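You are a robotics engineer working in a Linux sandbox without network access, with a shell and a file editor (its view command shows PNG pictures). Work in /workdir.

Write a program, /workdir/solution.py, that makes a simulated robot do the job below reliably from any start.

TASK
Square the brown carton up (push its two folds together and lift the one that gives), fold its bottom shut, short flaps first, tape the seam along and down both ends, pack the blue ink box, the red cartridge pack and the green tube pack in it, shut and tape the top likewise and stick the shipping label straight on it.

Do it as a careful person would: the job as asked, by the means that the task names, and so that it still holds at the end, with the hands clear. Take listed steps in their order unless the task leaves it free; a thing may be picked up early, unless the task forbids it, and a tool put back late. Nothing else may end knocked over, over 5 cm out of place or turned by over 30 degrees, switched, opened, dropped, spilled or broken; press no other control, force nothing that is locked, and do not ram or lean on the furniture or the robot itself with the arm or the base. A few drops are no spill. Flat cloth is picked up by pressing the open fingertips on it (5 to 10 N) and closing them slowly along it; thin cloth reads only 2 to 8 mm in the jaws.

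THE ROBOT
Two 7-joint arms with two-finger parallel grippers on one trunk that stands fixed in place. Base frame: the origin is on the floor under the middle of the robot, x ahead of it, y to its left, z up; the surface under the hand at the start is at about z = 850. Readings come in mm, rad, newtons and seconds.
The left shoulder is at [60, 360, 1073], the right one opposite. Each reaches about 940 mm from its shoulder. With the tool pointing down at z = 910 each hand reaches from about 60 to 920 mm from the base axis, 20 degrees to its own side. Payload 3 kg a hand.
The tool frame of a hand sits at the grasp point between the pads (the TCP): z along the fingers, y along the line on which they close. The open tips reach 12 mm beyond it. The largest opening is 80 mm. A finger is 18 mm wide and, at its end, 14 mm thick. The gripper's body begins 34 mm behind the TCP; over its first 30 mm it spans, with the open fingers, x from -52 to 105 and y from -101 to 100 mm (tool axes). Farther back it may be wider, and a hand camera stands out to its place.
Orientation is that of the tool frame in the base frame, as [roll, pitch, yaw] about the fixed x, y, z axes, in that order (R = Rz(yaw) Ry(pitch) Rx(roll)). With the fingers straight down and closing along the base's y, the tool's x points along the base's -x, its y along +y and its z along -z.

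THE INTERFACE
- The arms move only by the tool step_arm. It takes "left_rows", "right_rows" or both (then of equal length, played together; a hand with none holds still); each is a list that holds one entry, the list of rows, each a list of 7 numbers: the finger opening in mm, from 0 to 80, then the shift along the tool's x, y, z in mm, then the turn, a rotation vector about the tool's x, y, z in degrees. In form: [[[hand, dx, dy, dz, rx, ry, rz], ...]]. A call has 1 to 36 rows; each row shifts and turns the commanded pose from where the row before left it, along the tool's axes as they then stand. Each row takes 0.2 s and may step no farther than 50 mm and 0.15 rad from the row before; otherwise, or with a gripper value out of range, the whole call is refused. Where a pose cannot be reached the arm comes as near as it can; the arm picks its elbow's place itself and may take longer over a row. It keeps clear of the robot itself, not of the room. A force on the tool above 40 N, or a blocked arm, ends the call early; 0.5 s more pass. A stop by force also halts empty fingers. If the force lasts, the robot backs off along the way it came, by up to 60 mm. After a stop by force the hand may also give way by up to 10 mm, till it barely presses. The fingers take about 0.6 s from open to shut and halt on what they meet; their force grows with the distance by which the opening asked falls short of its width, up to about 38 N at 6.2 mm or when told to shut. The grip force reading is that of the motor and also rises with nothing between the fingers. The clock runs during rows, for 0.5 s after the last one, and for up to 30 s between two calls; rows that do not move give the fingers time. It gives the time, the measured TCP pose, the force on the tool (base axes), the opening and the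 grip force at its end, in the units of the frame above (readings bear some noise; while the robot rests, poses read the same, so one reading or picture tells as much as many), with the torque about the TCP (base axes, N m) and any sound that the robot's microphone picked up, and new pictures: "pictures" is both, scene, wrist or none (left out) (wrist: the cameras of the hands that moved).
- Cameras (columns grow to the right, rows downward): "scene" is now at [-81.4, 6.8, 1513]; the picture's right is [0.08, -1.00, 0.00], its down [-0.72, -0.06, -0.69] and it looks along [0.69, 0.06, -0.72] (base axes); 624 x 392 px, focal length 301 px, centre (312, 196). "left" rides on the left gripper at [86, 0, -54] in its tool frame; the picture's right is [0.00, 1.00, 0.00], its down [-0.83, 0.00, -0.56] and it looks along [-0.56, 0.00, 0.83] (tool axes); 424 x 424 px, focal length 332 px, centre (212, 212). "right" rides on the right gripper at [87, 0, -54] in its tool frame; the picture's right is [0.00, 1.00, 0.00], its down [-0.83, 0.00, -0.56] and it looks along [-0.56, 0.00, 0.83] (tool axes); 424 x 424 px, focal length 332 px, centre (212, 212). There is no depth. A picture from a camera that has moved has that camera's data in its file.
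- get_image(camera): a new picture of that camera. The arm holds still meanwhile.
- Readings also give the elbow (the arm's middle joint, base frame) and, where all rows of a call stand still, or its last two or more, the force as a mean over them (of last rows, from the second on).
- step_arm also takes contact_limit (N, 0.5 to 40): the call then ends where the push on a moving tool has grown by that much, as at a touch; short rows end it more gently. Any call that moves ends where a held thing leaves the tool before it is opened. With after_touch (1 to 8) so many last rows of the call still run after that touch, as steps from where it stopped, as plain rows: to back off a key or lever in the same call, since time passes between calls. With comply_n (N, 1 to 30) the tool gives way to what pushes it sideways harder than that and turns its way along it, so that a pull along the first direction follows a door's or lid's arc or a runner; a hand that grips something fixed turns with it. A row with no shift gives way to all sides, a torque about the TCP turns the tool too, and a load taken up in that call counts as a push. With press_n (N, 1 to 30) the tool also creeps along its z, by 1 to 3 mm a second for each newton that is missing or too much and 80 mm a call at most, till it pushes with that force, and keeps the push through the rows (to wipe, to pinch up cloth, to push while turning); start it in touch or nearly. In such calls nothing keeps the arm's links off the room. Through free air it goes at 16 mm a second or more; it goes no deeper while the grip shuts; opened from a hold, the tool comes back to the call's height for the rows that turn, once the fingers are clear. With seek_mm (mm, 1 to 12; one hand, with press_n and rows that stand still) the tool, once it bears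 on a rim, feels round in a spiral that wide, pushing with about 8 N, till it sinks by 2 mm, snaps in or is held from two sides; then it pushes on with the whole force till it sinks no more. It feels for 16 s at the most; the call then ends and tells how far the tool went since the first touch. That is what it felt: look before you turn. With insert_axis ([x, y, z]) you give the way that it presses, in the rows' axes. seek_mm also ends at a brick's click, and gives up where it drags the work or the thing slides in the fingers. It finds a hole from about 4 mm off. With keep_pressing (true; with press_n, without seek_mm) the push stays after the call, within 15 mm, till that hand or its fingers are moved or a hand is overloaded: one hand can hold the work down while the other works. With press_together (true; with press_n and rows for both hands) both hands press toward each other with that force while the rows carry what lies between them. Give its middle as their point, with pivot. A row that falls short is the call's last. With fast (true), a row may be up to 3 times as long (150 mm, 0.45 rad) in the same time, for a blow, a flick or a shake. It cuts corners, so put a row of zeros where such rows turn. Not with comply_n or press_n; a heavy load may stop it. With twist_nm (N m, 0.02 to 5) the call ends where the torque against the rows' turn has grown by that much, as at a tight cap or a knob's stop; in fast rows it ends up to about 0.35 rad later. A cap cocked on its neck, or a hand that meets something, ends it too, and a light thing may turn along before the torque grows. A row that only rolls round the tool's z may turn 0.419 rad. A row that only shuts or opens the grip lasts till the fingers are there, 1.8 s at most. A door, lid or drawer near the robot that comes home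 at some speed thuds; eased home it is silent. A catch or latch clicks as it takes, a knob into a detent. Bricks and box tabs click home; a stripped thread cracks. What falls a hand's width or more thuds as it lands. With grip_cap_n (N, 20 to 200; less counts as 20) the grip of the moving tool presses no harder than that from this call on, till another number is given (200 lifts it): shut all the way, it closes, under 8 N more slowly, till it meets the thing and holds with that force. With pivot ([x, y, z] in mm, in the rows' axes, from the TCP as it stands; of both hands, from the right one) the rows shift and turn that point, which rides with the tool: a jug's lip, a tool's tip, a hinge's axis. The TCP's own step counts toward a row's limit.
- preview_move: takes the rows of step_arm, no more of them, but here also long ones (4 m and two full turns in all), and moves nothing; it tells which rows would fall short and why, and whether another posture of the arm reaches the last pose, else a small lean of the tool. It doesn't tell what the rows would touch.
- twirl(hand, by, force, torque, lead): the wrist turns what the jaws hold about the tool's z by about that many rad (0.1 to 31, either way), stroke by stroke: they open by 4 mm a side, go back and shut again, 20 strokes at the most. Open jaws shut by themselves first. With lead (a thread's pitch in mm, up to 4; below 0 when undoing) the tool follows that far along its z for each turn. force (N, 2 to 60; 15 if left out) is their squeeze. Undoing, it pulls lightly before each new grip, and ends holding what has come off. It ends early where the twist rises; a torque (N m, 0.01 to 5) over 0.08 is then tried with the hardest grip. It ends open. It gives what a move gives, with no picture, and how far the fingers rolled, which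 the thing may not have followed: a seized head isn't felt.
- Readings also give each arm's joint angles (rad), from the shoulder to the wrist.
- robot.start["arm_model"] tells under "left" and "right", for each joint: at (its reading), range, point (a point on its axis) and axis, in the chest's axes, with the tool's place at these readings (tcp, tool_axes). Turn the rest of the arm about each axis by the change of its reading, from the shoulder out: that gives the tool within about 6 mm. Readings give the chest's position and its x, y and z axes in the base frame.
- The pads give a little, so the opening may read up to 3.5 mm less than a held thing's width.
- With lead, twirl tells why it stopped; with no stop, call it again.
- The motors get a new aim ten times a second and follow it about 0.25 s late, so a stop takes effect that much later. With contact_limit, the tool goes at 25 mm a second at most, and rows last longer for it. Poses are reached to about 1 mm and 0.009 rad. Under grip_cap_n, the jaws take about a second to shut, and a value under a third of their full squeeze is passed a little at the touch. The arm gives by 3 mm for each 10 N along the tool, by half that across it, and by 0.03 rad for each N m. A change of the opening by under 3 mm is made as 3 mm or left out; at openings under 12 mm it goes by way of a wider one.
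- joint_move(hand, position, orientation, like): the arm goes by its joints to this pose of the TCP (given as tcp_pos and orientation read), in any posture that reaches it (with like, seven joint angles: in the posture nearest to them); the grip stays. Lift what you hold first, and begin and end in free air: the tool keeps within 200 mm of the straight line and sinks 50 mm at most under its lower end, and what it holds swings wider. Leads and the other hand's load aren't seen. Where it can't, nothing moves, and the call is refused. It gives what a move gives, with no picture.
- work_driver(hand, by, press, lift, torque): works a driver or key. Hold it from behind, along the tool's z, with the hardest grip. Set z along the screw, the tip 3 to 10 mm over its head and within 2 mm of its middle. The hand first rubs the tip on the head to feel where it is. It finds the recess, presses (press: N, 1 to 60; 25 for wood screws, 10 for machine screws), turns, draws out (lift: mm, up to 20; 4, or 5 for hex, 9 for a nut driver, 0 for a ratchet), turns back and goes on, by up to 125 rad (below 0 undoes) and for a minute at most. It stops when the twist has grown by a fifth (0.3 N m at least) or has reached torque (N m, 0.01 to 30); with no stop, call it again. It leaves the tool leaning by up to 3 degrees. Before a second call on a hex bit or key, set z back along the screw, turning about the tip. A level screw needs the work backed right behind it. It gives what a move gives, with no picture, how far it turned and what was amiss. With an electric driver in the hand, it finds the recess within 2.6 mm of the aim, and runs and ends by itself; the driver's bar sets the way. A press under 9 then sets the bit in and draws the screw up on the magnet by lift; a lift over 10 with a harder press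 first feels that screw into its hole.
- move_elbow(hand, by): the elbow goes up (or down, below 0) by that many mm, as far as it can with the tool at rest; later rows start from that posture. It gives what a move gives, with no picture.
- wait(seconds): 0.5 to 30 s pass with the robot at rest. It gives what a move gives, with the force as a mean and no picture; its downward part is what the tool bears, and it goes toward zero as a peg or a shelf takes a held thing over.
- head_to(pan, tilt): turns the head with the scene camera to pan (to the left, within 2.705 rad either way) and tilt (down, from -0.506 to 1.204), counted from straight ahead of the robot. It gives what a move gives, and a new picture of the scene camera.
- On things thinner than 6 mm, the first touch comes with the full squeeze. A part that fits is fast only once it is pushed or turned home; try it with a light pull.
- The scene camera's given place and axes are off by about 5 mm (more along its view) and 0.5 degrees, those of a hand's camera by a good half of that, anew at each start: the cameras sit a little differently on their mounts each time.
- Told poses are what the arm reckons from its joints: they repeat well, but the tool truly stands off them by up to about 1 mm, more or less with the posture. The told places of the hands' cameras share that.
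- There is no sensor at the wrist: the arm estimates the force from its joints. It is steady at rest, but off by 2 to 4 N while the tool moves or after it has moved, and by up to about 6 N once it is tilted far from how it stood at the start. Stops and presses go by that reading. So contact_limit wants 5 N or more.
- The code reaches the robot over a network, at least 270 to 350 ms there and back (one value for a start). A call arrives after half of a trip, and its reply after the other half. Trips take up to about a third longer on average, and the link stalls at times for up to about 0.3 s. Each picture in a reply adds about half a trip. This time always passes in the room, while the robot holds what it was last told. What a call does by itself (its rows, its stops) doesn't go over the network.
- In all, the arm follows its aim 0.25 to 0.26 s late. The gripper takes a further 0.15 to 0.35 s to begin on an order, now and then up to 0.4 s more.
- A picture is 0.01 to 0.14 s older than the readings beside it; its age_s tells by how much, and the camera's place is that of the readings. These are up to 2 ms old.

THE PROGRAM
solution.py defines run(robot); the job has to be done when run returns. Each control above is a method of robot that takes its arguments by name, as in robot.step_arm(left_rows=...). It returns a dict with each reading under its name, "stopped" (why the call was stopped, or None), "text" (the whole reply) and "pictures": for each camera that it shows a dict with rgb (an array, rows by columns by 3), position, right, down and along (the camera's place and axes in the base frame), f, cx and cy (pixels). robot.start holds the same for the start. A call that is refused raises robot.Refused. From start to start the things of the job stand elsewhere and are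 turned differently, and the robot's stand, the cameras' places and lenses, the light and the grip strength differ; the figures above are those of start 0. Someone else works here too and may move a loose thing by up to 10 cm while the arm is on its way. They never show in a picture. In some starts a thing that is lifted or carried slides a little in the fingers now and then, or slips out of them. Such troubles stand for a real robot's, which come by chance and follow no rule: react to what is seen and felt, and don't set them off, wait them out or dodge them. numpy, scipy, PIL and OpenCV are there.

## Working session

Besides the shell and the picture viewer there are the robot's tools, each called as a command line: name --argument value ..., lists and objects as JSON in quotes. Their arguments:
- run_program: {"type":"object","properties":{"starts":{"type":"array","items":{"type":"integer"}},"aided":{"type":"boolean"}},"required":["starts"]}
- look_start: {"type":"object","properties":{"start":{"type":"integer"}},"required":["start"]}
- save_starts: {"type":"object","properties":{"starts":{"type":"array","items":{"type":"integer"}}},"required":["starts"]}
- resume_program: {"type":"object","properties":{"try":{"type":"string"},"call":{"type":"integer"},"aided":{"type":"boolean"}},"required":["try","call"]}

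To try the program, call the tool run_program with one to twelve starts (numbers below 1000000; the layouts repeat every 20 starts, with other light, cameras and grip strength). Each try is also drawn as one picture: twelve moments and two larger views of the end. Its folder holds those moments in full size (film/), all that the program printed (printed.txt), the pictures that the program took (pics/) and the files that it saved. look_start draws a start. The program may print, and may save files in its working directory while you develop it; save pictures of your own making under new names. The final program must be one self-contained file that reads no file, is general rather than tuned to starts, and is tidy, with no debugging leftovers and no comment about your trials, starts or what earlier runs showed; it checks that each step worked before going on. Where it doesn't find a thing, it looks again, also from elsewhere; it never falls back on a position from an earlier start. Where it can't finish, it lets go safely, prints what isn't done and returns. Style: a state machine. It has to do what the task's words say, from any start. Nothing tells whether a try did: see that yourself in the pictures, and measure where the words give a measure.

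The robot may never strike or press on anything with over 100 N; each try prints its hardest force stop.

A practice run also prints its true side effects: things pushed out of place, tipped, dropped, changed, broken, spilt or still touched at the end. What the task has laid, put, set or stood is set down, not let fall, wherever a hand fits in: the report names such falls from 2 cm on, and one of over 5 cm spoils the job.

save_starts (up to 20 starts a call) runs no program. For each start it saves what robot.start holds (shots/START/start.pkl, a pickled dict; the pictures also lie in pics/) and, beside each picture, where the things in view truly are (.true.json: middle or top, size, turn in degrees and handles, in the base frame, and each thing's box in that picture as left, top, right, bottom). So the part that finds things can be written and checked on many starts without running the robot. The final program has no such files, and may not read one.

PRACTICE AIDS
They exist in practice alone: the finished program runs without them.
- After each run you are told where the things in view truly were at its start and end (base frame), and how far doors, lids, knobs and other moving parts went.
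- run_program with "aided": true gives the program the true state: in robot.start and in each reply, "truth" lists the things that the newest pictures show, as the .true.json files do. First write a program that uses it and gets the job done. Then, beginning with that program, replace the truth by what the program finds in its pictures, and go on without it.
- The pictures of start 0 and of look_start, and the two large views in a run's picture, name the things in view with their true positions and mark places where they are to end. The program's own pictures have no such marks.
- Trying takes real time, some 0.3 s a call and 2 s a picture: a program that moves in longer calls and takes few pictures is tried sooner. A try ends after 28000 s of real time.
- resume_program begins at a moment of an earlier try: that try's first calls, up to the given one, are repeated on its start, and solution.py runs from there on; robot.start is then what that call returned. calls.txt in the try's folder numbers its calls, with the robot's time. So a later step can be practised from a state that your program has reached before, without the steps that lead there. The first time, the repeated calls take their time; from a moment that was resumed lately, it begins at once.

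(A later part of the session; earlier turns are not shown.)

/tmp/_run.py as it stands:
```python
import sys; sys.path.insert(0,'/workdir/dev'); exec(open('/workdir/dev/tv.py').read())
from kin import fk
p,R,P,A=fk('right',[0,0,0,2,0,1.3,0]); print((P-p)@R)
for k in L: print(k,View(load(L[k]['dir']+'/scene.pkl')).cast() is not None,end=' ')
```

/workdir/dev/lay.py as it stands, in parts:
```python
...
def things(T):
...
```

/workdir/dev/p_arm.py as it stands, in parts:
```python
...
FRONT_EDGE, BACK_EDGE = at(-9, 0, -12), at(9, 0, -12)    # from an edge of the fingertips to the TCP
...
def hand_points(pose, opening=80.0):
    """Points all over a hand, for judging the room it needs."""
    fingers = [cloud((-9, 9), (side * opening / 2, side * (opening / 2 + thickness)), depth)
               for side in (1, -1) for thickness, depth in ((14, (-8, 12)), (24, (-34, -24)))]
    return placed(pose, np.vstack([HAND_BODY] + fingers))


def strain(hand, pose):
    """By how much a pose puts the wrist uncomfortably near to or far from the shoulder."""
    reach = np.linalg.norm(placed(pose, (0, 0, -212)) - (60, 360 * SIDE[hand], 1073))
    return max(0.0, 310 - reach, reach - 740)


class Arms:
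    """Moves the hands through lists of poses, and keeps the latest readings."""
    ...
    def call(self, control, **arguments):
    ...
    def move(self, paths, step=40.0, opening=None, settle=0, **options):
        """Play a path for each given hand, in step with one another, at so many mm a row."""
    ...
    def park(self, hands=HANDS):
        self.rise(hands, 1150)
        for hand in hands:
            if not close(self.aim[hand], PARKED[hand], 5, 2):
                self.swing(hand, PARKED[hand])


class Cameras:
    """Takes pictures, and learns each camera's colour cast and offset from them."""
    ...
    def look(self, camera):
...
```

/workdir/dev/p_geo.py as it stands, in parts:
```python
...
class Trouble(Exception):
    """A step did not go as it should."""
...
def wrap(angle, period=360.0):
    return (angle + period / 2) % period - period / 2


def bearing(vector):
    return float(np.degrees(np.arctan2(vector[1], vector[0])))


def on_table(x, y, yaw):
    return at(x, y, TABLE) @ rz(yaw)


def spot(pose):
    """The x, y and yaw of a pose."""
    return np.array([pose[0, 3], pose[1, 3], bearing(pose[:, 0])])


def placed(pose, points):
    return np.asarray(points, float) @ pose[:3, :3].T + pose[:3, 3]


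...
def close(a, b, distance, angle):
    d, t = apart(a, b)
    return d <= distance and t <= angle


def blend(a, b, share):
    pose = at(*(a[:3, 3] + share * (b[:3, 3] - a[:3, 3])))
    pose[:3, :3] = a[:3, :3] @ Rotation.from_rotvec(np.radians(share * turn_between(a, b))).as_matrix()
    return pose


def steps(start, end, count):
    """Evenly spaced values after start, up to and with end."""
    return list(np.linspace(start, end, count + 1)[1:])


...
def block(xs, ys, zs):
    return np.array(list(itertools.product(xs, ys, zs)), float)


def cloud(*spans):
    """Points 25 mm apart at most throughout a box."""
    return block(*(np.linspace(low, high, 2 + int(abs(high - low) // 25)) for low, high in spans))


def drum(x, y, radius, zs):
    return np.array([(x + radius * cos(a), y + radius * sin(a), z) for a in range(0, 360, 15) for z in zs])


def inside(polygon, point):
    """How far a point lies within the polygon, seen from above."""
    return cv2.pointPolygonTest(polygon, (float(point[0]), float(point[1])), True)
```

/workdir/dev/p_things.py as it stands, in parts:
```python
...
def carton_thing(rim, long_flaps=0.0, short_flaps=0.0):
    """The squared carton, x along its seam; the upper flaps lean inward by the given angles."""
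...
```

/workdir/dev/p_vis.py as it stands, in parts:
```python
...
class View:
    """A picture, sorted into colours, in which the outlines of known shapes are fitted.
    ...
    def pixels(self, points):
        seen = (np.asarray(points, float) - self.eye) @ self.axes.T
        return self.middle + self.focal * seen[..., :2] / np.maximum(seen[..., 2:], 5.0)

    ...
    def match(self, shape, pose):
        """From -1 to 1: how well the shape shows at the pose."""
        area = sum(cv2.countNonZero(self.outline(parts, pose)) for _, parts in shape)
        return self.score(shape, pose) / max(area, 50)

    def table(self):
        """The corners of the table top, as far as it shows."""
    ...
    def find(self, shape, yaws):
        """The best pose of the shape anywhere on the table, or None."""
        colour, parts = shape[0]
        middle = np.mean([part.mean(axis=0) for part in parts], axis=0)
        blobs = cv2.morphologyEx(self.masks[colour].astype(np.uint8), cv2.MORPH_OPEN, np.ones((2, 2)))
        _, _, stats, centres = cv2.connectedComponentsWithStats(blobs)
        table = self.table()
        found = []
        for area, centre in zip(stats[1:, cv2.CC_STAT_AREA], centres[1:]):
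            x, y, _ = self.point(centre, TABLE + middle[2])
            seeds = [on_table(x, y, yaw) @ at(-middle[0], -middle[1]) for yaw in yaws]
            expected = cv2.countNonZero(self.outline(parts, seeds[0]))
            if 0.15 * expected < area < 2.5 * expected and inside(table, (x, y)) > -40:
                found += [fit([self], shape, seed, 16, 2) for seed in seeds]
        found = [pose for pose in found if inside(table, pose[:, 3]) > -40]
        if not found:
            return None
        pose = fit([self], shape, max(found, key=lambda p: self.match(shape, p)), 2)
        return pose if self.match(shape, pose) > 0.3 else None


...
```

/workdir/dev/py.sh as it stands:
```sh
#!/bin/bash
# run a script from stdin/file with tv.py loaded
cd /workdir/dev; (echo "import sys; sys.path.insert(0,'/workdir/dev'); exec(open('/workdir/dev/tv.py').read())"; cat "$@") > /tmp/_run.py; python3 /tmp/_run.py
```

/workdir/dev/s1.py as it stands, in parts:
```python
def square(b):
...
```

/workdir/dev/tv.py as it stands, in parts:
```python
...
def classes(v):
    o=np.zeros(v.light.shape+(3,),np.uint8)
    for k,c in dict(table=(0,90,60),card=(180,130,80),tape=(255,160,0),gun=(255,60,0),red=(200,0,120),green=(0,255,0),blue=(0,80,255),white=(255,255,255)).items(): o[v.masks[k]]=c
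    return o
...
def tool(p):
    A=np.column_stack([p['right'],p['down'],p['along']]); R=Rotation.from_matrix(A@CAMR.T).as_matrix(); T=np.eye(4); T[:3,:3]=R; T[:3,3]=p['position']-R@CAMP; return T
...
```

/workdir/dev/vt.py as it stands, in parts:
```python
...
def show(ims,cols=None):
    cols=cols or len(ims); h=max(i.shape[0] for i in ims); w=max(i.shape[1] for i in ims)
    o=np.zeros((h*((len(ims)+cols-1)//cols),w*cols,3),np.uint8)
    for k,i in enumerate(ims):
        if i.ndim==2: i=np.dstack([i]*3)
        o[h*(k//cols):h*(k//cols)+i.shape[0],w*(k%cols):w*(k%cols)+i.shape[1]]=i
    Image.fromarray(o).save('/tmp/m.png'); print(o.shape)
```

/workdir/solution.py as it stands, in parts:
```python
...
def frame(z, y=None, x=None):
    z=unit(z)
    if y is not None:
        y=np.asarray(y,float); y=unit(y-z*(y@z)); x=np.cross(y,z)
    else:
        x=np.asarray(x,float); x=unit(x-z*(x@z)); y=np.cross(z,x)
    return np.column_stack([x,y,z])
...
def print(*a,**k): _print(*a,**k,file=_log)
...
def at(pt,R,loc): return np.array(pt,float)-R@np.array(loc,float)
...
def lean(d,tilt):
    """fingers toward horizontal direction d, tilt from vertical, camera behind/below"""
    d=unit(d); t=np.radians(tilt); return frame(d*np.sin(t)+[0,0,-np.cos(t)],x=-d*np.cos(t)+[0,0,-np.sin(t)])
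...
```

```bash
cd /workdir/dev; sed -i 's/(0, 0, -212)/(0, 0, -207)/; s/reach - 740/reach - 760/' p_arm.py
cat > p_plan.py <<'E'
# --------------------------------------------------------------------------- room on the table

class Bench:
    """What is known of the table and of the things on it."""

    def __init__(self):
        self.things = dict(THINGS)
        self.where = {}
        self.table = None

    def crowding(self, points, wanted, but=CARTON):
        """0 if the points keep the wanted distance from all things but one; the nearer, the more."""
        total = 0.0
        for name, pose in self.where.items():
            local = placed(inv(pose), points)
            for x, y, half_x, half_y, radius, top in self.things[name].solids if name != but else ():
                over = np.abs(local[:, :2] - (x, y)) - (half_x, half_y)
                beside = np.hypot(*over.clip(0).T) + np.maximum(*over.T).clip(max=0) - radius
                total += max(0.0, wanted - np.maximum(beside, 3 * (local[:, 2] - top)).min()) ** 2
        return total

    def overhang(self, points, wanted):
        return sum(max(0.0, wanted - inside(self.table, point)) ** 2 for point in points)

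    def hardship(self, place, stances, load, opening=80.0):
        """How badly a place suits the hands' stances and a load, all given in the place's own frame."""
        poses = [(hand, place @ pose) for stance in stances for hand, pose in stance.items()]
        points = np.vstack([hand_points(pose, opening) for _, pose in poses] + [placed(place, load)])
        return self.crowding(points, 20) + 0.3 * sum(strain(*pose) ** 2 for pose in poses)


def cheapest(options, bound, extra):
    """The option with the least sum of two costs; the second is reckoned only where it can matter."""
    best, least = None, np.inf
    for option in sorted(options, key=bound):
        if bound(option) >= least:
            break
        total = bound(option) + extra(option)
        if total < least:
            best, least = option, total
    return best


def spots(xs, ys, yaws):
    return [np.array(option, float) for option in itertools.product(xs, ys, yaws)]


def place_for_squaring(bench):
    """Where to slide the flat carton so that both folds can be got at."""
    start = bench.where[CARTON]
    sheet = cloud((-129, 129), (-186, 186), (5, 5))[::2]
    stances = [hands_at_folds(squeeze=-8)]

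    def effort(shift):
        x, _, yaw = spot(start) + shift
        return (150 * shift.any() + np.linalg.norm(shift * (1, 1, 3))
                + 0.1 * max(0, abs(x - 550) - 80) ** 2 + max(0, abs(yaw) - 20) ** 2)

    def trouble(shift):
        place = on_table(*spot(start) + shift)
        swept = np.vstack([placed(blend(start, place, share), sheet) for share in steps(0, 1, 3)])
        return (bench.hardship(place, stances, sheet[:0], 16) + 3 * bench.crowding(swept, 6)
                + bench.overhang(placed(place, [(-50, -186, 0), (-50, 186, 0)]), 15))

    shifts = spots(range(-120, 121, 10), range(-100, 101, 10), range(-48, 49, 4))
    return on_table(*spot(start) + cheapest(shifts, effort, trouble))


def place_for_standing(bench):
    """Where to stand the opened carton on its end, its two folds to the left and right."""
    stances = [hands_at_folds(*key[1:]) for key in STANDING_KEYS[-3:]]
    tube = np.vstack([cloud((-170, 170), (-60, 60), (0, 258)), cloud((-110, 110), (-135, 135), (0, 50))])
    return on_table(*cheapest(
        spots(range(420, 681, 10), range(-160, 81, 10), (-15, 0, 15)),
        lambda s: np.linalg.norm((s - (520, -20, 0)) * (1, 1, 3)),
        lambda s: bench.hardship(on_table(*s), stances, tube, 16) + bench.overhang([s], 130)))


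def place_for_taping(bench, rim):
    """Where both arms get round the carton, and the gun gets behind it."""
    now = bench.where[CARTON]
    stances = [hands_at_flanks(rim, 92)]
    load = np.vstack([cloud((-END, END), (-FLANK, FLANK), (0, 50)), cloud((200, 215), (-30, 30), (rim - 60, rim + 120))])

    def discomfort(option):
        near = max(0.0, 530 - option[0])
        return 0.02 * np.sum(((option - (550, -30 + 0.6 * near, -10 - 0.2 * near)) * (1, 1, 6)) ** 2)

    def trouble(option):
        place = on_table(*option)
        return (bench.hardship(place, stances, load) + 100 * (not close(place, now, 1, 1))
                + bench.overhang(placed(place, block((-END, END), (-FLANK, FLANK), (0,))), 5))

    options = spots(range(420, 681, 10), range(-140, 81, 10), range(-30, 11, 5)) + [spot(now)]
    return on_table(*cheapest(options, discomfort, trouble))


E
cat > p_moves.py <<'E'
# --------------------------------------------------------------------------- stances of the hands

# A stance is a pose for each hand, in the frame of the thing that is worked on.

def paths(frame, stances):
    return {hand: [frame @ stance[hand] for stance in stances] for hand in stances[0]}


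def from_side(hand, tilt):
    return lean(-90 * SIDE[hand], tilt)


def hands_looking(out, height, tilt, along=0.0):
    return {hand: at(along, SIDE[hand] * out, height) @ from_side(hand, tilt) for hand in HANDS}


def hands_at_folds(lift=0.0, angle=2.0, roll=0.0, pitch=0.0, left_tilt=4.0, right_tilt=6.0, squeeze=7.0):
    """Fingertips on the two folds of the carton, whose walls stand at that angle to each other."""
    tube = at(z=3.0 + lift + 110 * sin(roll) + 75 * sin(angle - roll)) @ ry(pitch) @ rx(roll)
    fold = np.array([110 + 75 * cos(angle), -75 * sin(angle)])
    fold -= squeeze * fold / np.linalg.norm(fold)
    return {hand: tube @ at(-27, *SIDE[hand] * fold) @ from_side(hand, tilt) @ BACK_EDGE
            for hand, tilt in zip(HANDS, (left_tilt, right_tilt))}


# The share of the way to the standing place, then the arguments of hands_at_folds.
OPENING_KEYS = np.array([(0, 0, 2, 0, 0, 4, 6, 7), (0, 0, 10, 0, 0, 4, 6, 7), (0, 0, 20, 0, 0, 4, 6, 5),
                         (0, 0, 30, 0, 0, 14, 6, 4)])
STANDING_KEYS = np.array([OPENING_KEYS[-1], (0, 25, 38, 14, 0, 34, 7, 3), (0.3, 105, 55, 27.5, 0, 97, 42, 2),
                          (0.7, 105, 70, 35, 45, 105, 35, 2), (1, 50, 90, 45, 90, 115, 25, 2),
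                          (1, 5, 92, 46, 90, 115, 25, 2), (1, -29, 115, 57.5, 90, 117, 22, 2),
                          (1, -41.5, 130, 65, 90, 115, 25, 2), (1, -15.5, 100, 50, 90, 110, 30, 2),
                          (1, 9, 80, 45, 90, 100, 40, 2)])


def hands_at_flanks(rim, out, lift=0.0):
    """Open fingertips against the two long walls."""
    height, tilt = (155, 60) if rim == RIM_BOTTOM else (90, 45)
    return {hand: at(0, SIDE[hand] * out, height + lift) @ from_side(hand, tilt) @ BACK_EDGE for hand in HANDS}


E
cat > p_job.py <<'E'
# --------------------------------------------------------------------------- the job

class Job:
    """A state machine: each state is a method that does one step, checks it and names the next state."""

    def __init__(self, robot):
        self.arms = Arms(robot)
        self.cameras = Cameras(self.arms)
        self.bench = Bench()
        self.rim = RIM_BOTTOM
        self.failures = collections.Counter()

    # ---- looking

    def survey(self, *needed):
        """Find the things on the table with the arms out of the way; turn the head for what is missing."""
        self.arms.park()
        missing = set(self.bench.things)
        for pan, tilt in ((0.0, 0.8), (0.4, 0.85), (-0.4, 0.85), (0.0, 0.6)):
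            self.arms.call("head_to", pan=pan, tilt=tilt)
            view = self.cameras.look("scene")
            if self.bench.table is None:
                self.bench.table = view.table()
            for name in sorted(missing):
                pose = view.find(self.bench.things[name].shape, self.bench.things[name].yaws)
                if pose is not None:
                    x, y, yaw = spot(pose)
                    self.bench.where[name] = on_table(x, y, wrap(yaw, 180) if name == CARTON else yaw)
                    missing.remove(name)
            if not missing & set(needed):
                return
        raise Trouble("not found: " + ", ".join(sorted(missing & set(needed))))

    def sight(self, name, stance, least=0.6):
        """Measure a thing's pose with the hand cameras, from a stance that follows it if it has moved."""
        shape = self.bench.things[name].shape
        for _ in range(4):
            guess = self.bench.where[name]
            self.travel(paths(guess, [stance]), 80)
            views = [self.cameras.look(hand) for hand in stance]
            pose = fit(views, shape, guess, 16)
            if min(view.match(shape, pose) for view in views) < least:
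                self.survey(name)
                continue
            self.bench.where[name] = pose
            if close(pose, guess, 30, 15):
                return pose
        raise Trouble(f"the {name} does not show clearly")

    def travel(self, goals, opening=None):
        """Go up, across and down to the start of each path, then along it."""
        ways = {}
        for hand, path in goals.items():
            ends = self.arms.aim[hand], path[0]
            ways[hand] = [at(z=max(end[2, 3] for end in ends) - pose[2, 3]) @ pose for pose in ends] + path
        self.arms.move(ways, opening=opening, settle=2)

    def sight_carton(self):
        if self.bench.things[CARTON] is FLAT_CARTON:
            return self.sight(CARTON, hands_looking(190, 150, 4, -15))
        return self.sight(CARTON, hands_looking(200, self.rim + 175, 10))

    # ---- squaring up

    def look_around(self):
        self.survey(*THINGS)
        return self.make_room

    def make_room(self):
        """Slide the flat carton under the fingertips till both folds are free."""
        for _ in range(3):
            start = self.sight_carton()
            goal = place_for_squaring(self.bench)
            if close(start, goal, 1, 1):
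                break

            def resting(height):
                return hands_looking(105, height + 12, 0)

            self.travel(paths(start, [resting(120), resting(22)]), 16)
            self.arms.move(paths(start, [resting(5.5)]), 2)
            self.arms.move(paths(goal, [resting(5.5)]), 8, settle=1)
            self.arms.move(paths(goal, [resting(20), resting(60)]), 10)
        return self.square_up

    def square_up(self):
        """Push the folds together, lift the upper one, stand the tube up and bend it past square."""
        flat = self.sight_carton()
        stand = place_for_standing(self.bench)

        def play(keys, count):
            keys = [key for pair in zip(keys, keys[1:]) for key in steps(*pair, count)]
            self.arms.move({hand: [blend(flat, stand, key[0]) @ hands_at_folds(*key[1:])[hand] for key in keys]
                            for hand in HANDS}, settle=1)

        self.travel(paths(flat, [hands_at_folds(lift, squeeze=-8) for lift in (110, 55)]), 16)
        self.arms.move(paths(flat, [hands_at_folds(squeeze=-7)]), 5, contact_limit=15)
        self.arms.move(paths(flat, [hands_at_folds()]), 3)
        play(OPENING_KEYS, 5)
        play(STANDING_KEYS, 10)
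        self.arms.move({hand: [at(0, 20 * SIDE[hand], 170) @ self.arms.aim[hand]] for hand in HANDS})
        self.bench.things[CARTON] = carton_thing(RIM_BOTTOM)
        self.bench.where[CARTON] = stand @ rz(43)
        return self.set_for_taping

    def set_for_taping(self):
        """Lift the carton between both hands to where it can be shut and taped."""
        start = self.sight_carton()
        goal = place_for_taping(self.bench, self.rim)
        if not close(start, goal, 1, 1):
            self.travel(paths(start, [hands_at_flanks(self.rim, 125, 155), hands_at_flanks(self.rim, 110)]), 80)
            self.arms.move(paths(start, [hands_at_flanks(self.rim, 90), hands_at_flanks(self.rim, 76)]), 4)
            self.arms.move({hand: [blend(start, goal, share) @ hands_at_flanks(self.rim, 76, 3)[hand]
                                   for share in np.linspace(0, 1, 14)] for hand in HANDS}, 15)
            self.arms.move(paths(goal, [hands_at_flanks(self.rim, 76), hands_at_flanks(self.rim, 90)]), 4)
            self.arms.move(paths(goal, [hands_at_flanks(self.rim, 130, 155)]))
            self.bench.where[CARTON] = goal
        return self.shut

    def shut(self):
        self.sight_carton()
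        return None

    def run(self):
        state = self.look_around
        while state:
            state = state()


def run(robot):
    Job(robot).run()
E
cat > dbg.py <<'E'


# ======================= DEV ONLY
import pickle, base64, zlib, traceback, time
from PIL import Image
np.set_printoptions(precision=1, suppress=True, linewidth=200)
_log = open('log.txt', 'a', buffering=1)
def log(*a): print(*a, file=_log)
class Spy:
    def __init__(s, r): s.r = r; s.start = r.start; s.Refused = r.Refused; s.n = 0; s.truth = {}; s.last = r.start
    def __getattr__(s, name):
        def f(**k):
            o = getattr(s.r, name)(**k); s.n += 1; s.last = o
            for t in o.get('truth') or []: s.truth[t['name']] = t
            for l in o['text'].split('\n'):
                if not l.startswith(('clock','left_','right_','chest','head pan','left joints allow','right joints allow','taken','stopped: None')) and l.strip(): log(f'  #{s.n} T', l[:170])
            if name in('step_arm','joint_move'):
                hs = [h for h in HANDS if h+'_rows' in k or k.get('hand') == h]
                log(f'  #{s.n} m', ' | '.join(f"{h[0]}{np.array(o[h+'_tcp_pos'])} F{np.array(o[h+'_force'])} g{o[h+'_finger_gap']}" for h in hs))
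                log(f'  #{s.n} q', ' | '.join(f"{h[0]}{np.round(o[h+'_joint angles'],2).tolist()}" for h in hs))
            for c, p in (o.get('pictures') or {}).items():
                if name == 'get_image':
                    Image.fromarray(p['rgb']).save(f'c{s.n:03d}{c[0]}.png'); pickle.dump(dict(p, truth=o.get('truth')), open(f'c{s.n:03d}{c[0]}.pkl', 'wb'))
            return o
        return f
def tstate(o):
    s = ''
    for t in o.get('truth') or []:
        n = t['name']
        if 'now' in t: s += ''.join(w[0] for w in n.split()[2:]) + f"={t['now']:.0f} " if abs(t['now']) > .5 else ''
    return s
def true_spot(spy, name, flat):
    T = spy.truth
    try:
        if name == CARTON:
            b = T['brown carton back wall']; l = T['brown carton left wall']
            if flat:
                d = np.array(l['centre'][:2]) - b['pivot'][:2]; ey = d/np.linalg.norm(d)
                return np.r_[(np.array(l['centre'][:2])-110*ey+b['pivot'][:2]+185*ey+b['centre'][:2]+75*ey)/3, np.degrees(np.arctan2(-d[0], d[1]))]
            r = T['brown carton right wall']; return np.r_[np.add(l['centre'][:2], r['centre'][:2])/2, wrap(bearing(np.subtract(l['centre'], r['centre'])), 180)]
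        if name == GUN: g = T['red tape gun']; return np.r_[g['handles'][0][:2], g['yaw']]
        return np.r_[T[name]['centre'][:2], T[name]['yaw'] + (90 if name == LABEL else 0)]
    except KeyError: return None
def instrument(job, spy):
    def wrapm(name):
        f = getattr(Job, name)
        def g(self, *a, **k):
            top = name in STATE_NAMES
            if top:
                log(f'{name.upper()} #{spy.n} t{spy.last.get("clock",0):.0f}')
                st = {k_: v for k_, v in self.__dict__.items() if k_ not in ('arms', 'cameras', 'bench') and not callable(v)}
                pickle.dump((name, spy.n, st, self.arms.aim, self.arms.opening, self.cameras.casts, self.cameras.offsets, {n: tuple(t) for n, t in self.bench.things.items()}, self.bench.where, self.bench.table), open(f'st{spy.n:03d}.st', 'wb'))
                if name == STOP_AT[0]:
                    STOP_AT[1] -= 1
                    if STOP_AT[1] <= 0: raise SystemExit
            try: r = f(self, *a, **k)
            except Trouble as e:
                if top: log('TROUBLE', name, str(e)[:150]); spy.get_image(camera='scene'); log('  S', tstate(spy.last))
                raise
            if name == 'sight':
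                t = true_spot(spy, a[0], self.bench.things[CARTON].solids[0][-1] < 20); e = ''
                if t is not None: e = spot(r) - t; e[2] = wrap(e[2], 180)
                log(f'  #{spy.n} sight', a[0], spot(r), 'err', e, tstate(spy.last) if a[0] == CARTON else '')
            return r
        g.__name__ = name; g.__doc__ = f.__doc__; setattr(Job, name, g)
    for n in STATE_NAMES + ['sight']: wrapm(n)
    for n in [n for n in globals() if n.startswith('place_for')]:
        def mk(f, n=n):
            def g(*a):
                t = time.time(); r = f(*a); log('  ', n, spot(r), f'{time.time()-t:.1f}s'); return r
            return g
        globals()[n] = mk(globals()[n])
def run(robot):
    global SPY
    SPY = spy = Spy(robot); job = Job(spy); instrument(job, spy); first = 'look_around'
    if RESUME:
        first, spy.n, st, job.arms.aim, job.arms.opening, job.cameras.casts, job.cameras.offsets, th, job.bench.where, job.bench.table = pickle.loads(zlib.decompress(base64.b64decode(RESUME)))
        job.__dict__.update(st); job.bench.things = {n: THINGS[n] if n != CARTON or t[1][0][-1] < 20 else Thing(*t) for n, t in th.items()}
    try: job.run(getattr(job, first))
    except SystemExit: pass
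    except Exception: log(traceback.format_exc()[-700:])
    log(f'END #{spy.n} t{spy.last.get("clock",0):.0f}')
    if QUIET: robot.head_to(pan=2.5, tilt=-.4)
E
python3 - <<'E'
s=open('p_job.py').read()
s=s.replace('''    def run(self):
        state = self.look_around
''','''    def run(self, state):
''').replace('''    Job(robot).run()''','''    job = Job(robot)
    job.run(job.look_around)''')
open('p_job.py','w').write(s)
E
cat > build.py <<'E'
#!/usr/bin/env python3
"""build.py [final] [stop=state:n] [resume=RUN:CALL]"""
import sys,re,glob,zlib,base64,py_compile
a=dict((x.split('=')+[''])[:2] for x in sys.argv[1:])
src=''.join(open(f'/workdir/dev/p_{m}.py').read() for m in('geo','vis','things','arm','moves','plan','job'))
if 'final' in a: src=re.sub(r'.*# DBG\n','',src)
else:
    job=src[src.index('class Job'):]
    defs=set(re.findall(r'    def (\w+)\(self\):',job)); names=sorted(n for n in defs if re.search(r'(self|job)\.'+n+r'\b(?!\()',job))
    st=(a.get('stop','-')+':1').split(':'); res=''
    if 'resume' in a:
        r,c=a['resume'].split(':'); res=base64.b64encode(zlib.compress(open(glob.glob(f'/workdir/runs/{r}/st{int(c):03d}.st')[0],'rb').read())).decode()
    src+=open('/workdir/dev/dbg.py').read()+f'STATE_NAMES={names}\nSTOP_AT=[{st[0]!r},{st[1]}]\nRESUME={res!r}\nQUIET=True\n'
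open('/workdir/solution.py','w').write(src); py_compile.compile('/workdir/solution.py',doraise=True); print(len(src.split('\n')),'lines')
E
cat > lg.sh <<'E'
#!/bin/bash
# lg.sh [run-glob|-] [grep -E pattern]  (default: latest run number, all starts, no move lines)
cd /workdir/runs; g=$1; if [ -z "$g" -o "$g" = "-" ]; then g="$(ls | sort | tail -1 | cut -c1-3)_*"; fi
for d in $(ls -dv $g); do echo "== $d"; if [ -n "$2" ]; then grep -E "$2" $d/log.txt; else grep -v -E '#[0-9]+ [mq] ' $d/log.txt; fi | sed 's/  */ /g; s/\[ /[/g; s/ \]/]/g; s/\. /  /g; s/  */ /g'; done
E
chmod +x build.py; ./build.py
```

```text
825 lines
```

run_program --starts '[3,5]' --aided true

```text
start 3: the program ran to its end; ended at 96 s after 37 calls; force stops 0; side effects: none; picture: runs/037_start3/film.png
truly, at the start (base frame, mm): brown carton middle [550.0, 25.0, 852.0], turned -90.0 degrees; blue ink box middle [702.0, 375.0, 872.0], turned -84.0 degrees; brown carton inside top [503.0, 25.0, 928.0], turned -90.0 degrees; red cartridge pack middle [567.0, 374.0, 867.0], turned -171.0 degrees; green tube pack middle [716.0, 210.0, 863.0], turned -143.0 degrees; shipping label middle [575.0, -490.0, 925.0], turned -90.0 degrees; brown carton back top flap middle [641.0, -125.0, 861.0], turned to 0.0 degrees (shut 90.0, open 0.0); brown carton back wall middle [550.0, -125.0, 861.0], turned to 178.0 degrees (shut 90.0, open 0.0); red tape gun middle [569.0, -351.0, 879.0], turned 10.0 degrees; brown carton back bottom flap middle [459.0, -125.0, 861.0], turned to 0.0 degrees (shut 90.0, open 0.0); brown carton front top flap middle [641.0, 25.0, 852.0], turned to 0.0 degrees (shut 90.0, open 0.0); brown carton left top flap middle [637.0, 60.0, 858.0], turned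 to 0.0 degrees (shut 90.0, open 0.0); carton leaflet middle [919.0, -20.0, 983.0], turned -90.0 degrees; brown carton left wall middle [550.0, 60.0, 858.0], turned to 2.0 degrees (shut 90.0, open 0.0); brown carton front bottom flap middle [459.0, 25.0, 852.0], turned to 0.0 degrees (shut 90.0, open 0.0); label feeder middle [601.0, -490.0, 887.0], turned -90.0 degrees
truly, at the end (base frame, mm): brown carton middle [568.0, 44.0, 979.0], turned 170.0 degrees; green tube pack middle [716.0, 210.0, 863.0], turned -143.0 degrees; brown carton front bottom flap middle [568.0, 44.0, 1070.0], turned to 0.1 degrees (shut 90.0, open 0.0); brown carton back bottom flap middle [538.0, -106.0, 1070.0], turned to 0.0 degrees (shut 90.0, open 0.0); brown carton back wall middle [538.0, -106.0, 979.0], turned to 91.6 degrees (shut 90.0, open 0.0); brown carton right bottom flap middle [443.0, -12.0, 1066.0], turned to 0.0 degrees (shut 90.0, open 0.0); brown carton left bottom flap middle [663.0, -50.0, 1066.0], turned to 0.0 degrees (shut 90.0, open 0.0); brown carton right wall middle [443.0, -12.0, 979.0], turned to 88.4 degrees (shut 90.0, open 0.0); brown carton left wall middle [663.0, -50.0, 979.0], turned to 88.4 degrees (shut 90.0, open 0.0); brown carton front top flap middle [568.0, 44.0, 888.0], turned to 0.2 degrees (shut 90.0, open 0.0); brown carton back top flap middle [538.0, -106.0, 888.0], turned to -0.0 degrees (shut 90.0, open 0.0); brown carton right top flap middle [443.0, -12.0, 892.0], turned to -0.0 degrees (shut 90.0, open 0.0); brown carton left top flap middle [663.0, -50.0, 892.0], turned to 0.0 degrees (shut 90.0, open 0.0)
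truly, parts that move: brown carton back top flap turns from 90 (shut) to 0 (open) degrees: 0 at the start, 0 to 0 on the way, -0 at the end; brown carton back wall turns from 90 (shut) to 0 (open) degrees: 178 at the start, 53 to 178 on the way, 91.6 at the end; brown carton back bottom flap turns from 90 (shut) to 0 (open) degrees: 0 at the start, 0 to 0 on the way, 0 at the end; brown carton front top flap turns from 90 (shut) to 0 (open) degrees: 0 at the start, -0.1 to 0.2 on the way, 0.2 at the end; brown carton left top flap turns from 90 (shut) to 0 (open) degrees: 0 at the start, 0 to 0 on the way, 0 at the end; brown carton left wall turns from 90 (shut) to 0 (open) degrees: 2 at the start, 2 to 127 on the way, 88.4 at the end; brown carton front bottom flap turns from 90 (shut) to 0 (open) degrees: 0 at the start, 0 to 0.1 on the way, 0.1 at the end; brown carton left bottom flap turns from 90 (shut) to 0 (open) degrees: 0 at the start, 0 to 0 on the way, 0 at the end

start 5: the program ran to its end; ended at 109 s after 41 calls; force stops 0; side effects: none; picture: runs/037_start5/film.png
truly, at the start (base frame, mm): brown carton middle [561.0, 35.0, 852.0], turned -77.0 degrees; blue ink box middle [512.0, 299.0, 872.0], turned 72.0 degrees; brown carton inside top [515.0, 24.0, 928.0], turned -77.0 degrees; red cartridge pack middle [706.0, 225.0, 867.0], turned 116.0 degrees; green tube pack middle [599.0, 319.0, 863.0], turned -93.0 degrees; shipping label middle [588.0, -520.0, 925.0], turned -116.0 degrees; brown carton back bottom flap middle [506.0, -132.0, 861.0], turned to 0.0 degrees (shut 90.0, open 0.0); brown carton back wall middle [595.0, -112.0, 861.0], turned to 178.0 degrees (shut 90.0, open 0.0); red tape gun middle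 [547.0, -330.0, 879.0], turned 17.0 degrees; brown carton back top flap middle [684.0, -91.0, 861.0], turned to 0.0 degrees (shut 90.0, open 0.0); brown carton front bottom flap middle [472.0, 14.0, 852.0], turned to 0.0 degrees (shut 90.0, open 0.0); brown carton left bottom flap middle [468.0, 49.0, 858.0], turned to 0.0 degrees (shut 90.0, open 0.0); brown carton left wall middle [553.0, 69.0, 858.0], turned to 2.0 degrees (shut 90.0, open 0.0); brown carton front top flap middle [650.0, 55.0, 852.0], turned to 0.0 degrees (shut 90.0, open 0.0); brown carton left top flap middle [639.0, 88.0, 858.0], turned to 0.0 degrees (shut 90.0, open 0.0)
truly, at the end (base frame, mm): brown carton middle [566.0, 45.0, 979.0], turned 170.0 degrees; brown carton back bottom flap middle [535.0, -106.0, 1070.0], turned to 0.0 degrees (shut 90.0, open 0.0); brown carton front bottom flap middle [566.0, 45.0, 1070.0], turned to 0.1 degrees (shut 90.0, open 0.0); brown carton back wall middle [535.0, -106.0, 979.0], turned to 92.1 degrees (shut 90.0, open 0.0); brown carton right bottom flap middle [440.0, -12.0, 1066.0], turned to 0.0 degrees (shut 90.0, open 0.0); brown carton left bottom flap middle [661.0, -49.0, 1066.0], turned to 0.0 degrees (shut 90.0, open 0.0); brown carton right wall middle [440.0, -12.0, 979.0], turned to 87.9 degrees (shut 90.0, open 0.0); brown carton left wall middle [661.0, -49.0, 979.0], turned to 87.9 degrees (shut 90.0, open 0.0); brown carton back top flap middle [535.0, -106.0, 888.0], turned to -0.0 degrees (shut 90.0, open 0.0); brown carton front top flap middle [566.0, 45.0, 888.0], turned to -0.1 degrees (shut 90.0, open 0.0); red tape gun middle [547.0, -330.0, 879.0], turned 17.0 degrees; brown carton right top flap middle [440.0, -12.0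, 892.0], turned to -0.0 degrees (shut 90.0, open 0.0); brown carton left top flap middle [661.0, -49.0, 892.0], turned to 0.0 degrees (shut 90.0, open 0.0)
truly, parts that move: brown carton back bottom flap turns from 90 (shut) to 0 (open) degrees: 0 at the start, 0 to 0 on the way, 0 at the end; brown carton back wall turns from 90 (shut) to 0 (open) degrees: 178 at the start, 53.5 to 178 on the way, 92.1 at the end; brown carton back top flap turns from 90 (shut) to 0 (open) degrees: 0 at the start, -0.1 to 0 on the way, -0 at the end; brown carton front bottom flap turns from 90 (shut) to 0 (open) degrees: 0 at the start, 0 to 0.1 on the way, 0.1 at the end; brown carton left bottom flap turns from 90 (shut) to 0 (open) degrees: 0 at the start, 0 to 0 on the way, 0 at the end; brown carton left wall turns from 90 (shut) to 0 (open) degrees: 2 at the start, 2 to 126.5 on the way, 87.9 at the end; brown carton front top flap turns from 90 (shut) to 0 (open) degrees: 0 at the start, -0.4 to 0.1 on the way, -0.1 at the end; brown carton left top flap turns from 90 (shut) to 0 (open) degrees: 0 at the start, 0 to 0 on the way, 0 at the end
```

```bash
cd /workdir/dev; ./lg.sh - '^[A-Z]|sight|place| T | m |File|Err'
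```

```text
== 037_start3
LOOK_AROUND #0 t0
 #1 m l[419.4 429.7 1200.3] F[0.5 -0.8 -1.] g80.1
 #2 m r[420 -430.1 1200.2] F[1.1 -0.6 -2.3] g80.1
MAKE_ROOM #4 t0
 #5 m l[533.6 137.1 999.1] F[-0.2 0.5 0.5] g80.1 | r[542.6 -243.3 999.9] F[2.4 -1.1 -2.1] g80.1
 #7 sight carton [548.9 -48.8 0.1] err [-1.1 1.2 0.1] lw=2 rw=2 bw=178 
 place_for_squaring [538.9 -28.8 0.1] 0.2s
 #8 m l[547.2 56.7 882.2] F[0.6 1.2 0.8] g15.6 | r[550.9 -154.2 883.5] F[1.1 -1.3 -0.6] g16.5
 #9 m l[547.3 56.8 872.4] F[-3.1 3.5 12.4] g15.6 | r[551.3 -154.2 874.8] F[-3.3 -2.3 14.4] g16.5
 #10 m l[539 74.9 872.3] F[2.2 -1.9 9.6] g15.6 | r[544.4 -136.2 875.] F[3.7 -7.9 14.7] g16.2
 #11 m l[537.4 77.2 921.] F[0.3 0.3 -1.3] g15.6 | r[541 -134.1 922.] F[0.7 0 -2.6] g16.5
 #12 m l[533 141.5 998.9] F[0.3 0.3 0.6] g79.8 | r[535.3 -239 999.6] F[2.1 1.2 -2.3] g80.1
 #14 sight carton [540.4 -29.5 0.2] err [-0.3 0.5 -0.2] lw=2 rw=2 bw=178 
 place_for_squaring [540.4 -29.5 0.2] 0.1s
SQUARE_UP #14 t0
 #15 m l[524.1 160.8 998.9] F[0.1 -0.6 -0.4] g79.8 | r[526.9 -220 999.9] F[1.6 -0.9 -1.9] g80.1
 #17 sight carton [540.4 -29 0.1] err [-0.3 1 -0.3] lw=2 rw=2 bw=178 
 place_for_standing [520 -20 0.] 0.0s
 #18 m l[512.2 174.5 918.] F[0.7 0.1 -1.8] g16.2 | r[515.6 -232.5 924.] F[0.1 -0.2 -1.] g16.5
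 #19 m l[511.5 173.1 863.6] F[0.3 0.3 -0.3] g16.2 | r[515.2 -231.4 868.7] F[0.9 0 -1.3] g16.5
 #20 m l[512.4 165.3 863.3] F[-0.9 18.4 1.2] g16.2 | r[515.3 -223.2 868.9] F[0.4 -18.2 1.1] g16.5
 #21 m l[512.4 158 864.] F[-1.3 11.9 4.4] g16.2 | r[515.8 -213.4 938.9] F[0.3 -8.3 0.1] g16.5
 #22 m l[531.3 130.8 1076.3] F[-0.5 3.1 -4.] g16.2 | r[489.8 -173.8 1063.1] F[1.9 -2.6 -1.9] g16.5
 #23 m l[549.1 79.5 1005.] F[-0.3 2.6 -4.5] g16.2 | r[482.8 -118.8 1006.1] F[2.1 -1.4 -2.5] g16.5
 #24 m l[552.6 131.9 1008.1] F[-1.1 1.9 -4.5] g16.2 | r[479.1 -170.5 1008.7] F[2.5 2.6 -1.5] g16.5
 #25 m l[554 151.7 1177.8] F[-1.7 0.9 -6.5] g16.2 | r[478.9 -190.1 1178.4] F[2.4 -1.2 -2.4] g16.5
SET_FOR_TAPING #25 t66
 #26 m l[383.6 126 1205.6] F[1 0.2 -0.8] g80.1 | r[657.1 -167.5 1206.8] F[2.2 -0.7 -1.8] g80.1
 #28 sight carton [513.3 -19 41.3] err [-3.2 1 -0.9] bw=92 lw=88 rw=88 
 place_for_taping [550 -30 -10.] 0.5s
 #29 m l[429.2 74.8 1001.6] F[0 -0.2 -4.6] g80.1 | r[597.9 -113.5 1003.] F[3.1 -2 -2.] g80.1
 #30 m l[451.4 49.7 1002.] F[-2.7 3.4 -4.4] g80.1 | r[576 -88.8 1003.1] F[6.3 -4.2 -1.] g80.1
 #31 m l[565.3 62.6 1004.2] F[0.1 4.9 -3.8] g80.1 | r[536.6 -122.4 1005.3] F[1.7 -6 -1.4] g80.1
 #32 m l[566.4 73.3 1000.9] F[-0.1 -1.2 -3.2] g80.1 | r[533.6 -134.1 1002.6] F[4 -1 -0.8] g80.1
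 #33 m l[574.7 112.3 1156.3] F[0 0.4 -4.6] g80.1 | r[526 -173.8 1157.2] F[3.6 1.7 -2.2] g80.1
SHUT #33 t88
 #34 m l[584.7 166.4 1205.1] F[1 -0.5 -0.4] g80.1 | r[516.7 -227.8 1206.] F[2 -0.9 -1.8] g80.1
 #36 sight carton [549.8 -25.1 -9.6] err [-3.2 5.9 0.2] bw=92 rw=88 lw=88 
END #36 t0
== 037_start5
LOOK_AROUND #0 t0
 #1 m r[518.2 -175.8 1150.4] F[-0.7 -1.1 -1.1] g80.0
 #2 m l[419.8 429.8 1200.2] F[1.8 -1.6 -0.4] g80.0
 #3 m r[419.8 -430.1 1200.] F[0.5 0 0.7] g80.0
MAKE_ROOM #5 t0
 #6 m l[507.2 126.6 999.7] F[1.4 1.8 0.5] g80.0 | r[596.1 -242.2 999.2] F[-0.8 -0.5 1.6] g80.0
 #8 sight carton [577.9 -38.3 12.6] err [0 0.3 -0.3] lw=2 rw=2 bw=178 
 place_for_squaring [477.9 -28.3 4.6] 4.6s
 #9 m l[555.6 64.2 884.] F[0.8 1.5 0.2] g16.0 | r[600.6 -141 882.5] F[0.9 0.4 1.9] g16.4
 #10 m l[555 64.4 872.8] F[-0.4 3.3 11.6] g16.0 | r[600.9 -140.9 874.7] F[-6 -3.5 17.5] g16.0
 #11 m l[471.9 76 872.6] F[4.2 2.7 8.8] g16.0 | r[490.3 -133.3 874.8] F[5.6 -2.4 16.8] g15.6
 #12 m l[469.8 76.3 921.9] F[0.9 0.9 -1.6] g16.0 | r[486.2 -133.6 921.6] F[1.5 -0.5 -0.4] g16.4
 #13 m l[522.3 143.6 999.5] F[-0.4 0.9 -1.8] g80.0 | r[604.7 -227.3 998.7] F[-0.4 -0.2 0.6] g80.0
 #16 m l[446.3 158.9 999.6] F[1 0.9 0.1] g80.0 | r[481.1 -219.4 999.3] F[1 -0.2 0.6] g80.0
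 #18 sight carton [478 -28.4 4.7] err [-2 0.1 0.] lw=2 rw=2 bw=178 
 place_for_squaring [478 -28.4 4.7] 0.1s
SQUARE_UP #18 t0
 #19 m l[447.9 159.5 999.9] F[0 1.6 -1.] g80.0 | r[478.3 -219.5 999.2] F[1.3 -0.9 1.1] g80.0
 #21 sight carton [477.7 -28.7 4.8] err [-2.2 -0.2 0.1] lw=2 rw=2 bw=178 
 place_for_standing [510 -20 0.] 0.0s
 #22 m l[434 171.2 918.9] F[0.1 2.4 -0.7] g16.0 | r[467.5 -233.8 923.6] F[0.2 -1 0.6] g16.0
 #23 m l[434.2 169.3 864.1] F[-0.3 0.6 0.7] g16.0 | r[467.8 -232.7 868.7] F[-0.5 -0.1 1.8] g16.0
 #24 m l[435.1 162.1 864.2] F[-1.8 25.3 1.2] g16.0 | r[466.9 -225.5 868.4] F[1.6 -22 2.] g16.0
 #25 m l[435.4 154.9 864.4] F[-0.4 17.5 3.9] g16.0 | r[466.1 -215.6 939.4] F[1.6 -13.5 4.] g16.0
 #26 m l[513.9 131.2 1077.8] F[-1.7 6 -1.9] g16.0 | r[472.9 -174 1062.7] F[3.1 -3.5 1.5] g16.0
 #27 m l[540.4 79.9 1006.6] F[-0.3 4.2 -2.5] g16.0 | r[471.2 -118.4 1005.5] F[2 -2.6 2.3] g16.0
 #28 m l[542.7 131.3 1009.4] F[-1.3 2.5 -0.6] g16.0 | r[467 -170.3 1008.7] F[4 -3 1.8] g16.0
 #29 m l[543.9 152.3 1179.] F[-3 3.4 -2.] g16.0 | r[467.6 -190.4 1178.5] F[3.7 -2.4 1.8] g16.0
SET_FOR_TAPING #29 t79
 #30 m l[373.2 125.8 1206.5] F[0.4 -0.1 -0.4] g79.6 | r[646.3 -167.5 1206.1] F[0.2 -0.8 1.3] g79.6
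 #32 sight carton [507.7 -20.4 40.9] err [0.2 -0.4 -1.7] bw=92 rw=88 lw=88 
 place_for_taping [550 -30 -10.] 0.4s
 #33 m l[425 73.7 1003.1] F[-1.7 2 0.6] g79.6 | r[589.5 -115.5 1001.3] F[2.8 -2 3.1] g79.6
 #34 m l[446.3 49.4 1002.8] F[-5.7 9 0.9] g79.6 | r[568.9 -92.3 1002.] F[6.3 -6.1 1.8] g79.6
 #35 m l[565.9 61.7 1005.9] F[-2 7.8 -2.8] g80.0 | r[533.8 -122.8 1005.5] F[1.2 -5.9 0.2] g79.6
 #36 m l[567.1 73.2 1002.7] F[0.1 1.6 -1.] g79.6 | r[532 -133.7 1002.] F[1.5 -1 1.8] g79.6
 #37 m l[574.3 112.8 1157.] F[-0.3 2.2 -2.5] g79.6 | r[524.5 -172.8 1156.7] F[0.6 -1.6 1.7] g79.6
SHUT #37 t101
 #38 m l[584 166.6 1206.7] F[0 -0.1 -0.4] g79.6 | r[515.5 -227.6 1205.2] F[0.6 0.2 -0.2] g79.6
 #40 sight carton [548.2 -28.6 -11.5] err [-2.3 1.9 -2.] bw=92 rw=88 lw=88 
END #40 t0
```

```bash
cd /workdir/dev; cat >> tv.py <<'E'
def RV(run,name):
    """calibrated view of a run's picture"""
    d=glob.glob(f'/workdir/runs/{run}')[0]; st=pickle.load(open(sorted(glob.glob(d+'/st*.st'))[-1],'rb')); c=dict(l='left',r='right',s='scene')[name[-1]]
    p=load(f'{d}/c{int(name[:-1]):03d}{name[-1]}.pkl'); v=View(p,np.median(st[5][c] or [(0,0)],axis=0),np.median(st[6][c] or [(0,0,0)],axis=0)); v.p=p; return v
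def dv(v,shape=(),pose=None,sc=1,col=(255,255,0)):
    im=cv2.resize((255*(v.p['rgb']/255.)**.8).astype(np.uint8),None,fx=sc,fy=sc,interpolation=cv2.INTER_CUBIC)
    for _,parts in shape:
        for part in parts: cv2.polylines(im,[cv2.convexHull(np.round(((v.pixels(placed(pose,part))+.5)*sc-.5)*16).astype(np.int32))],True,col,1,cv2.LINE_AA,4)
    return im
E
./py.sh <<'E'
sh=carton_thing(RIM_BOTTOM).shape; ims=[]
for n in('35l','36r'):
    v=RV('037_start3',n); ims+=[dv(v,sh,on_table(553,-31,-9.8)),classes(v)]
show(ims,4)
E
```

```text
(424, 1696, 3)
```

View /tmp/m.png

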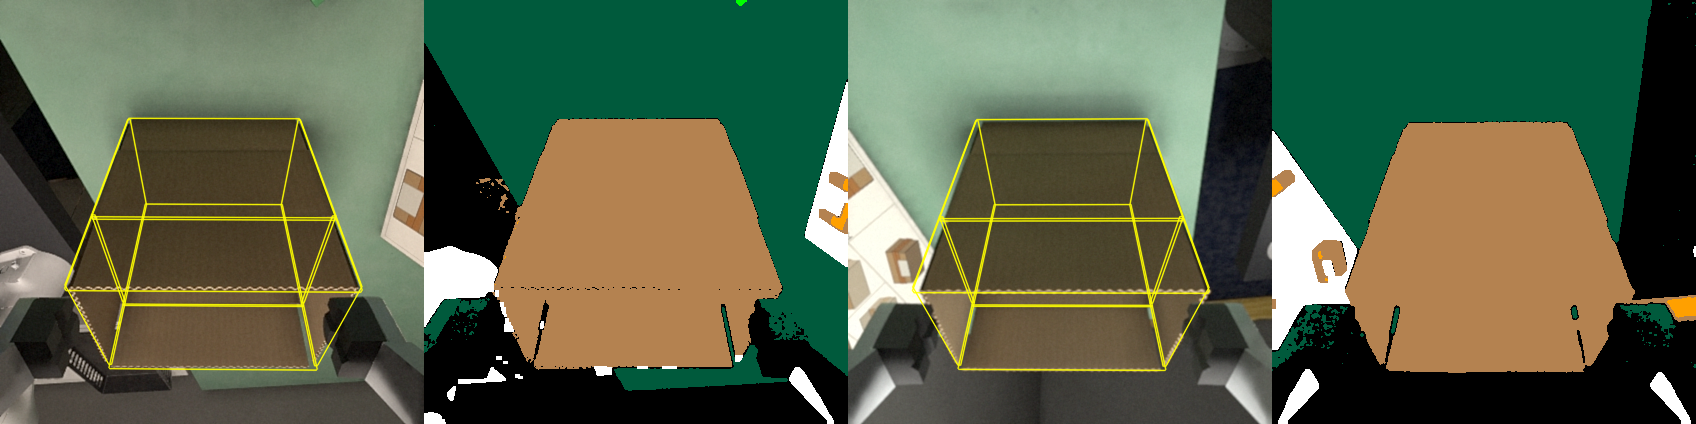

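```bash
cd /workdir/dev; ./py.sh <<'E'
ims=[]
sh=THINGS[GUN].shape+[('card',[drum(125,25,54,(4,54))])]
for n in('u0','v0','v2','u3','v3'):
    p=load(f'/workdir/runs/030_start3/{n}.pkl'); v=View(p); v.p=p; G=tool(p)@inv(at(40,0,43)@lean(0,0))
    ims.append(cv2.resize(np.vstack([dv(v,sh,G),classes(v)]),None,fx=.75,fy=.75))
show(ims,5)
E
```

```text
(636, 1590, 3)
```

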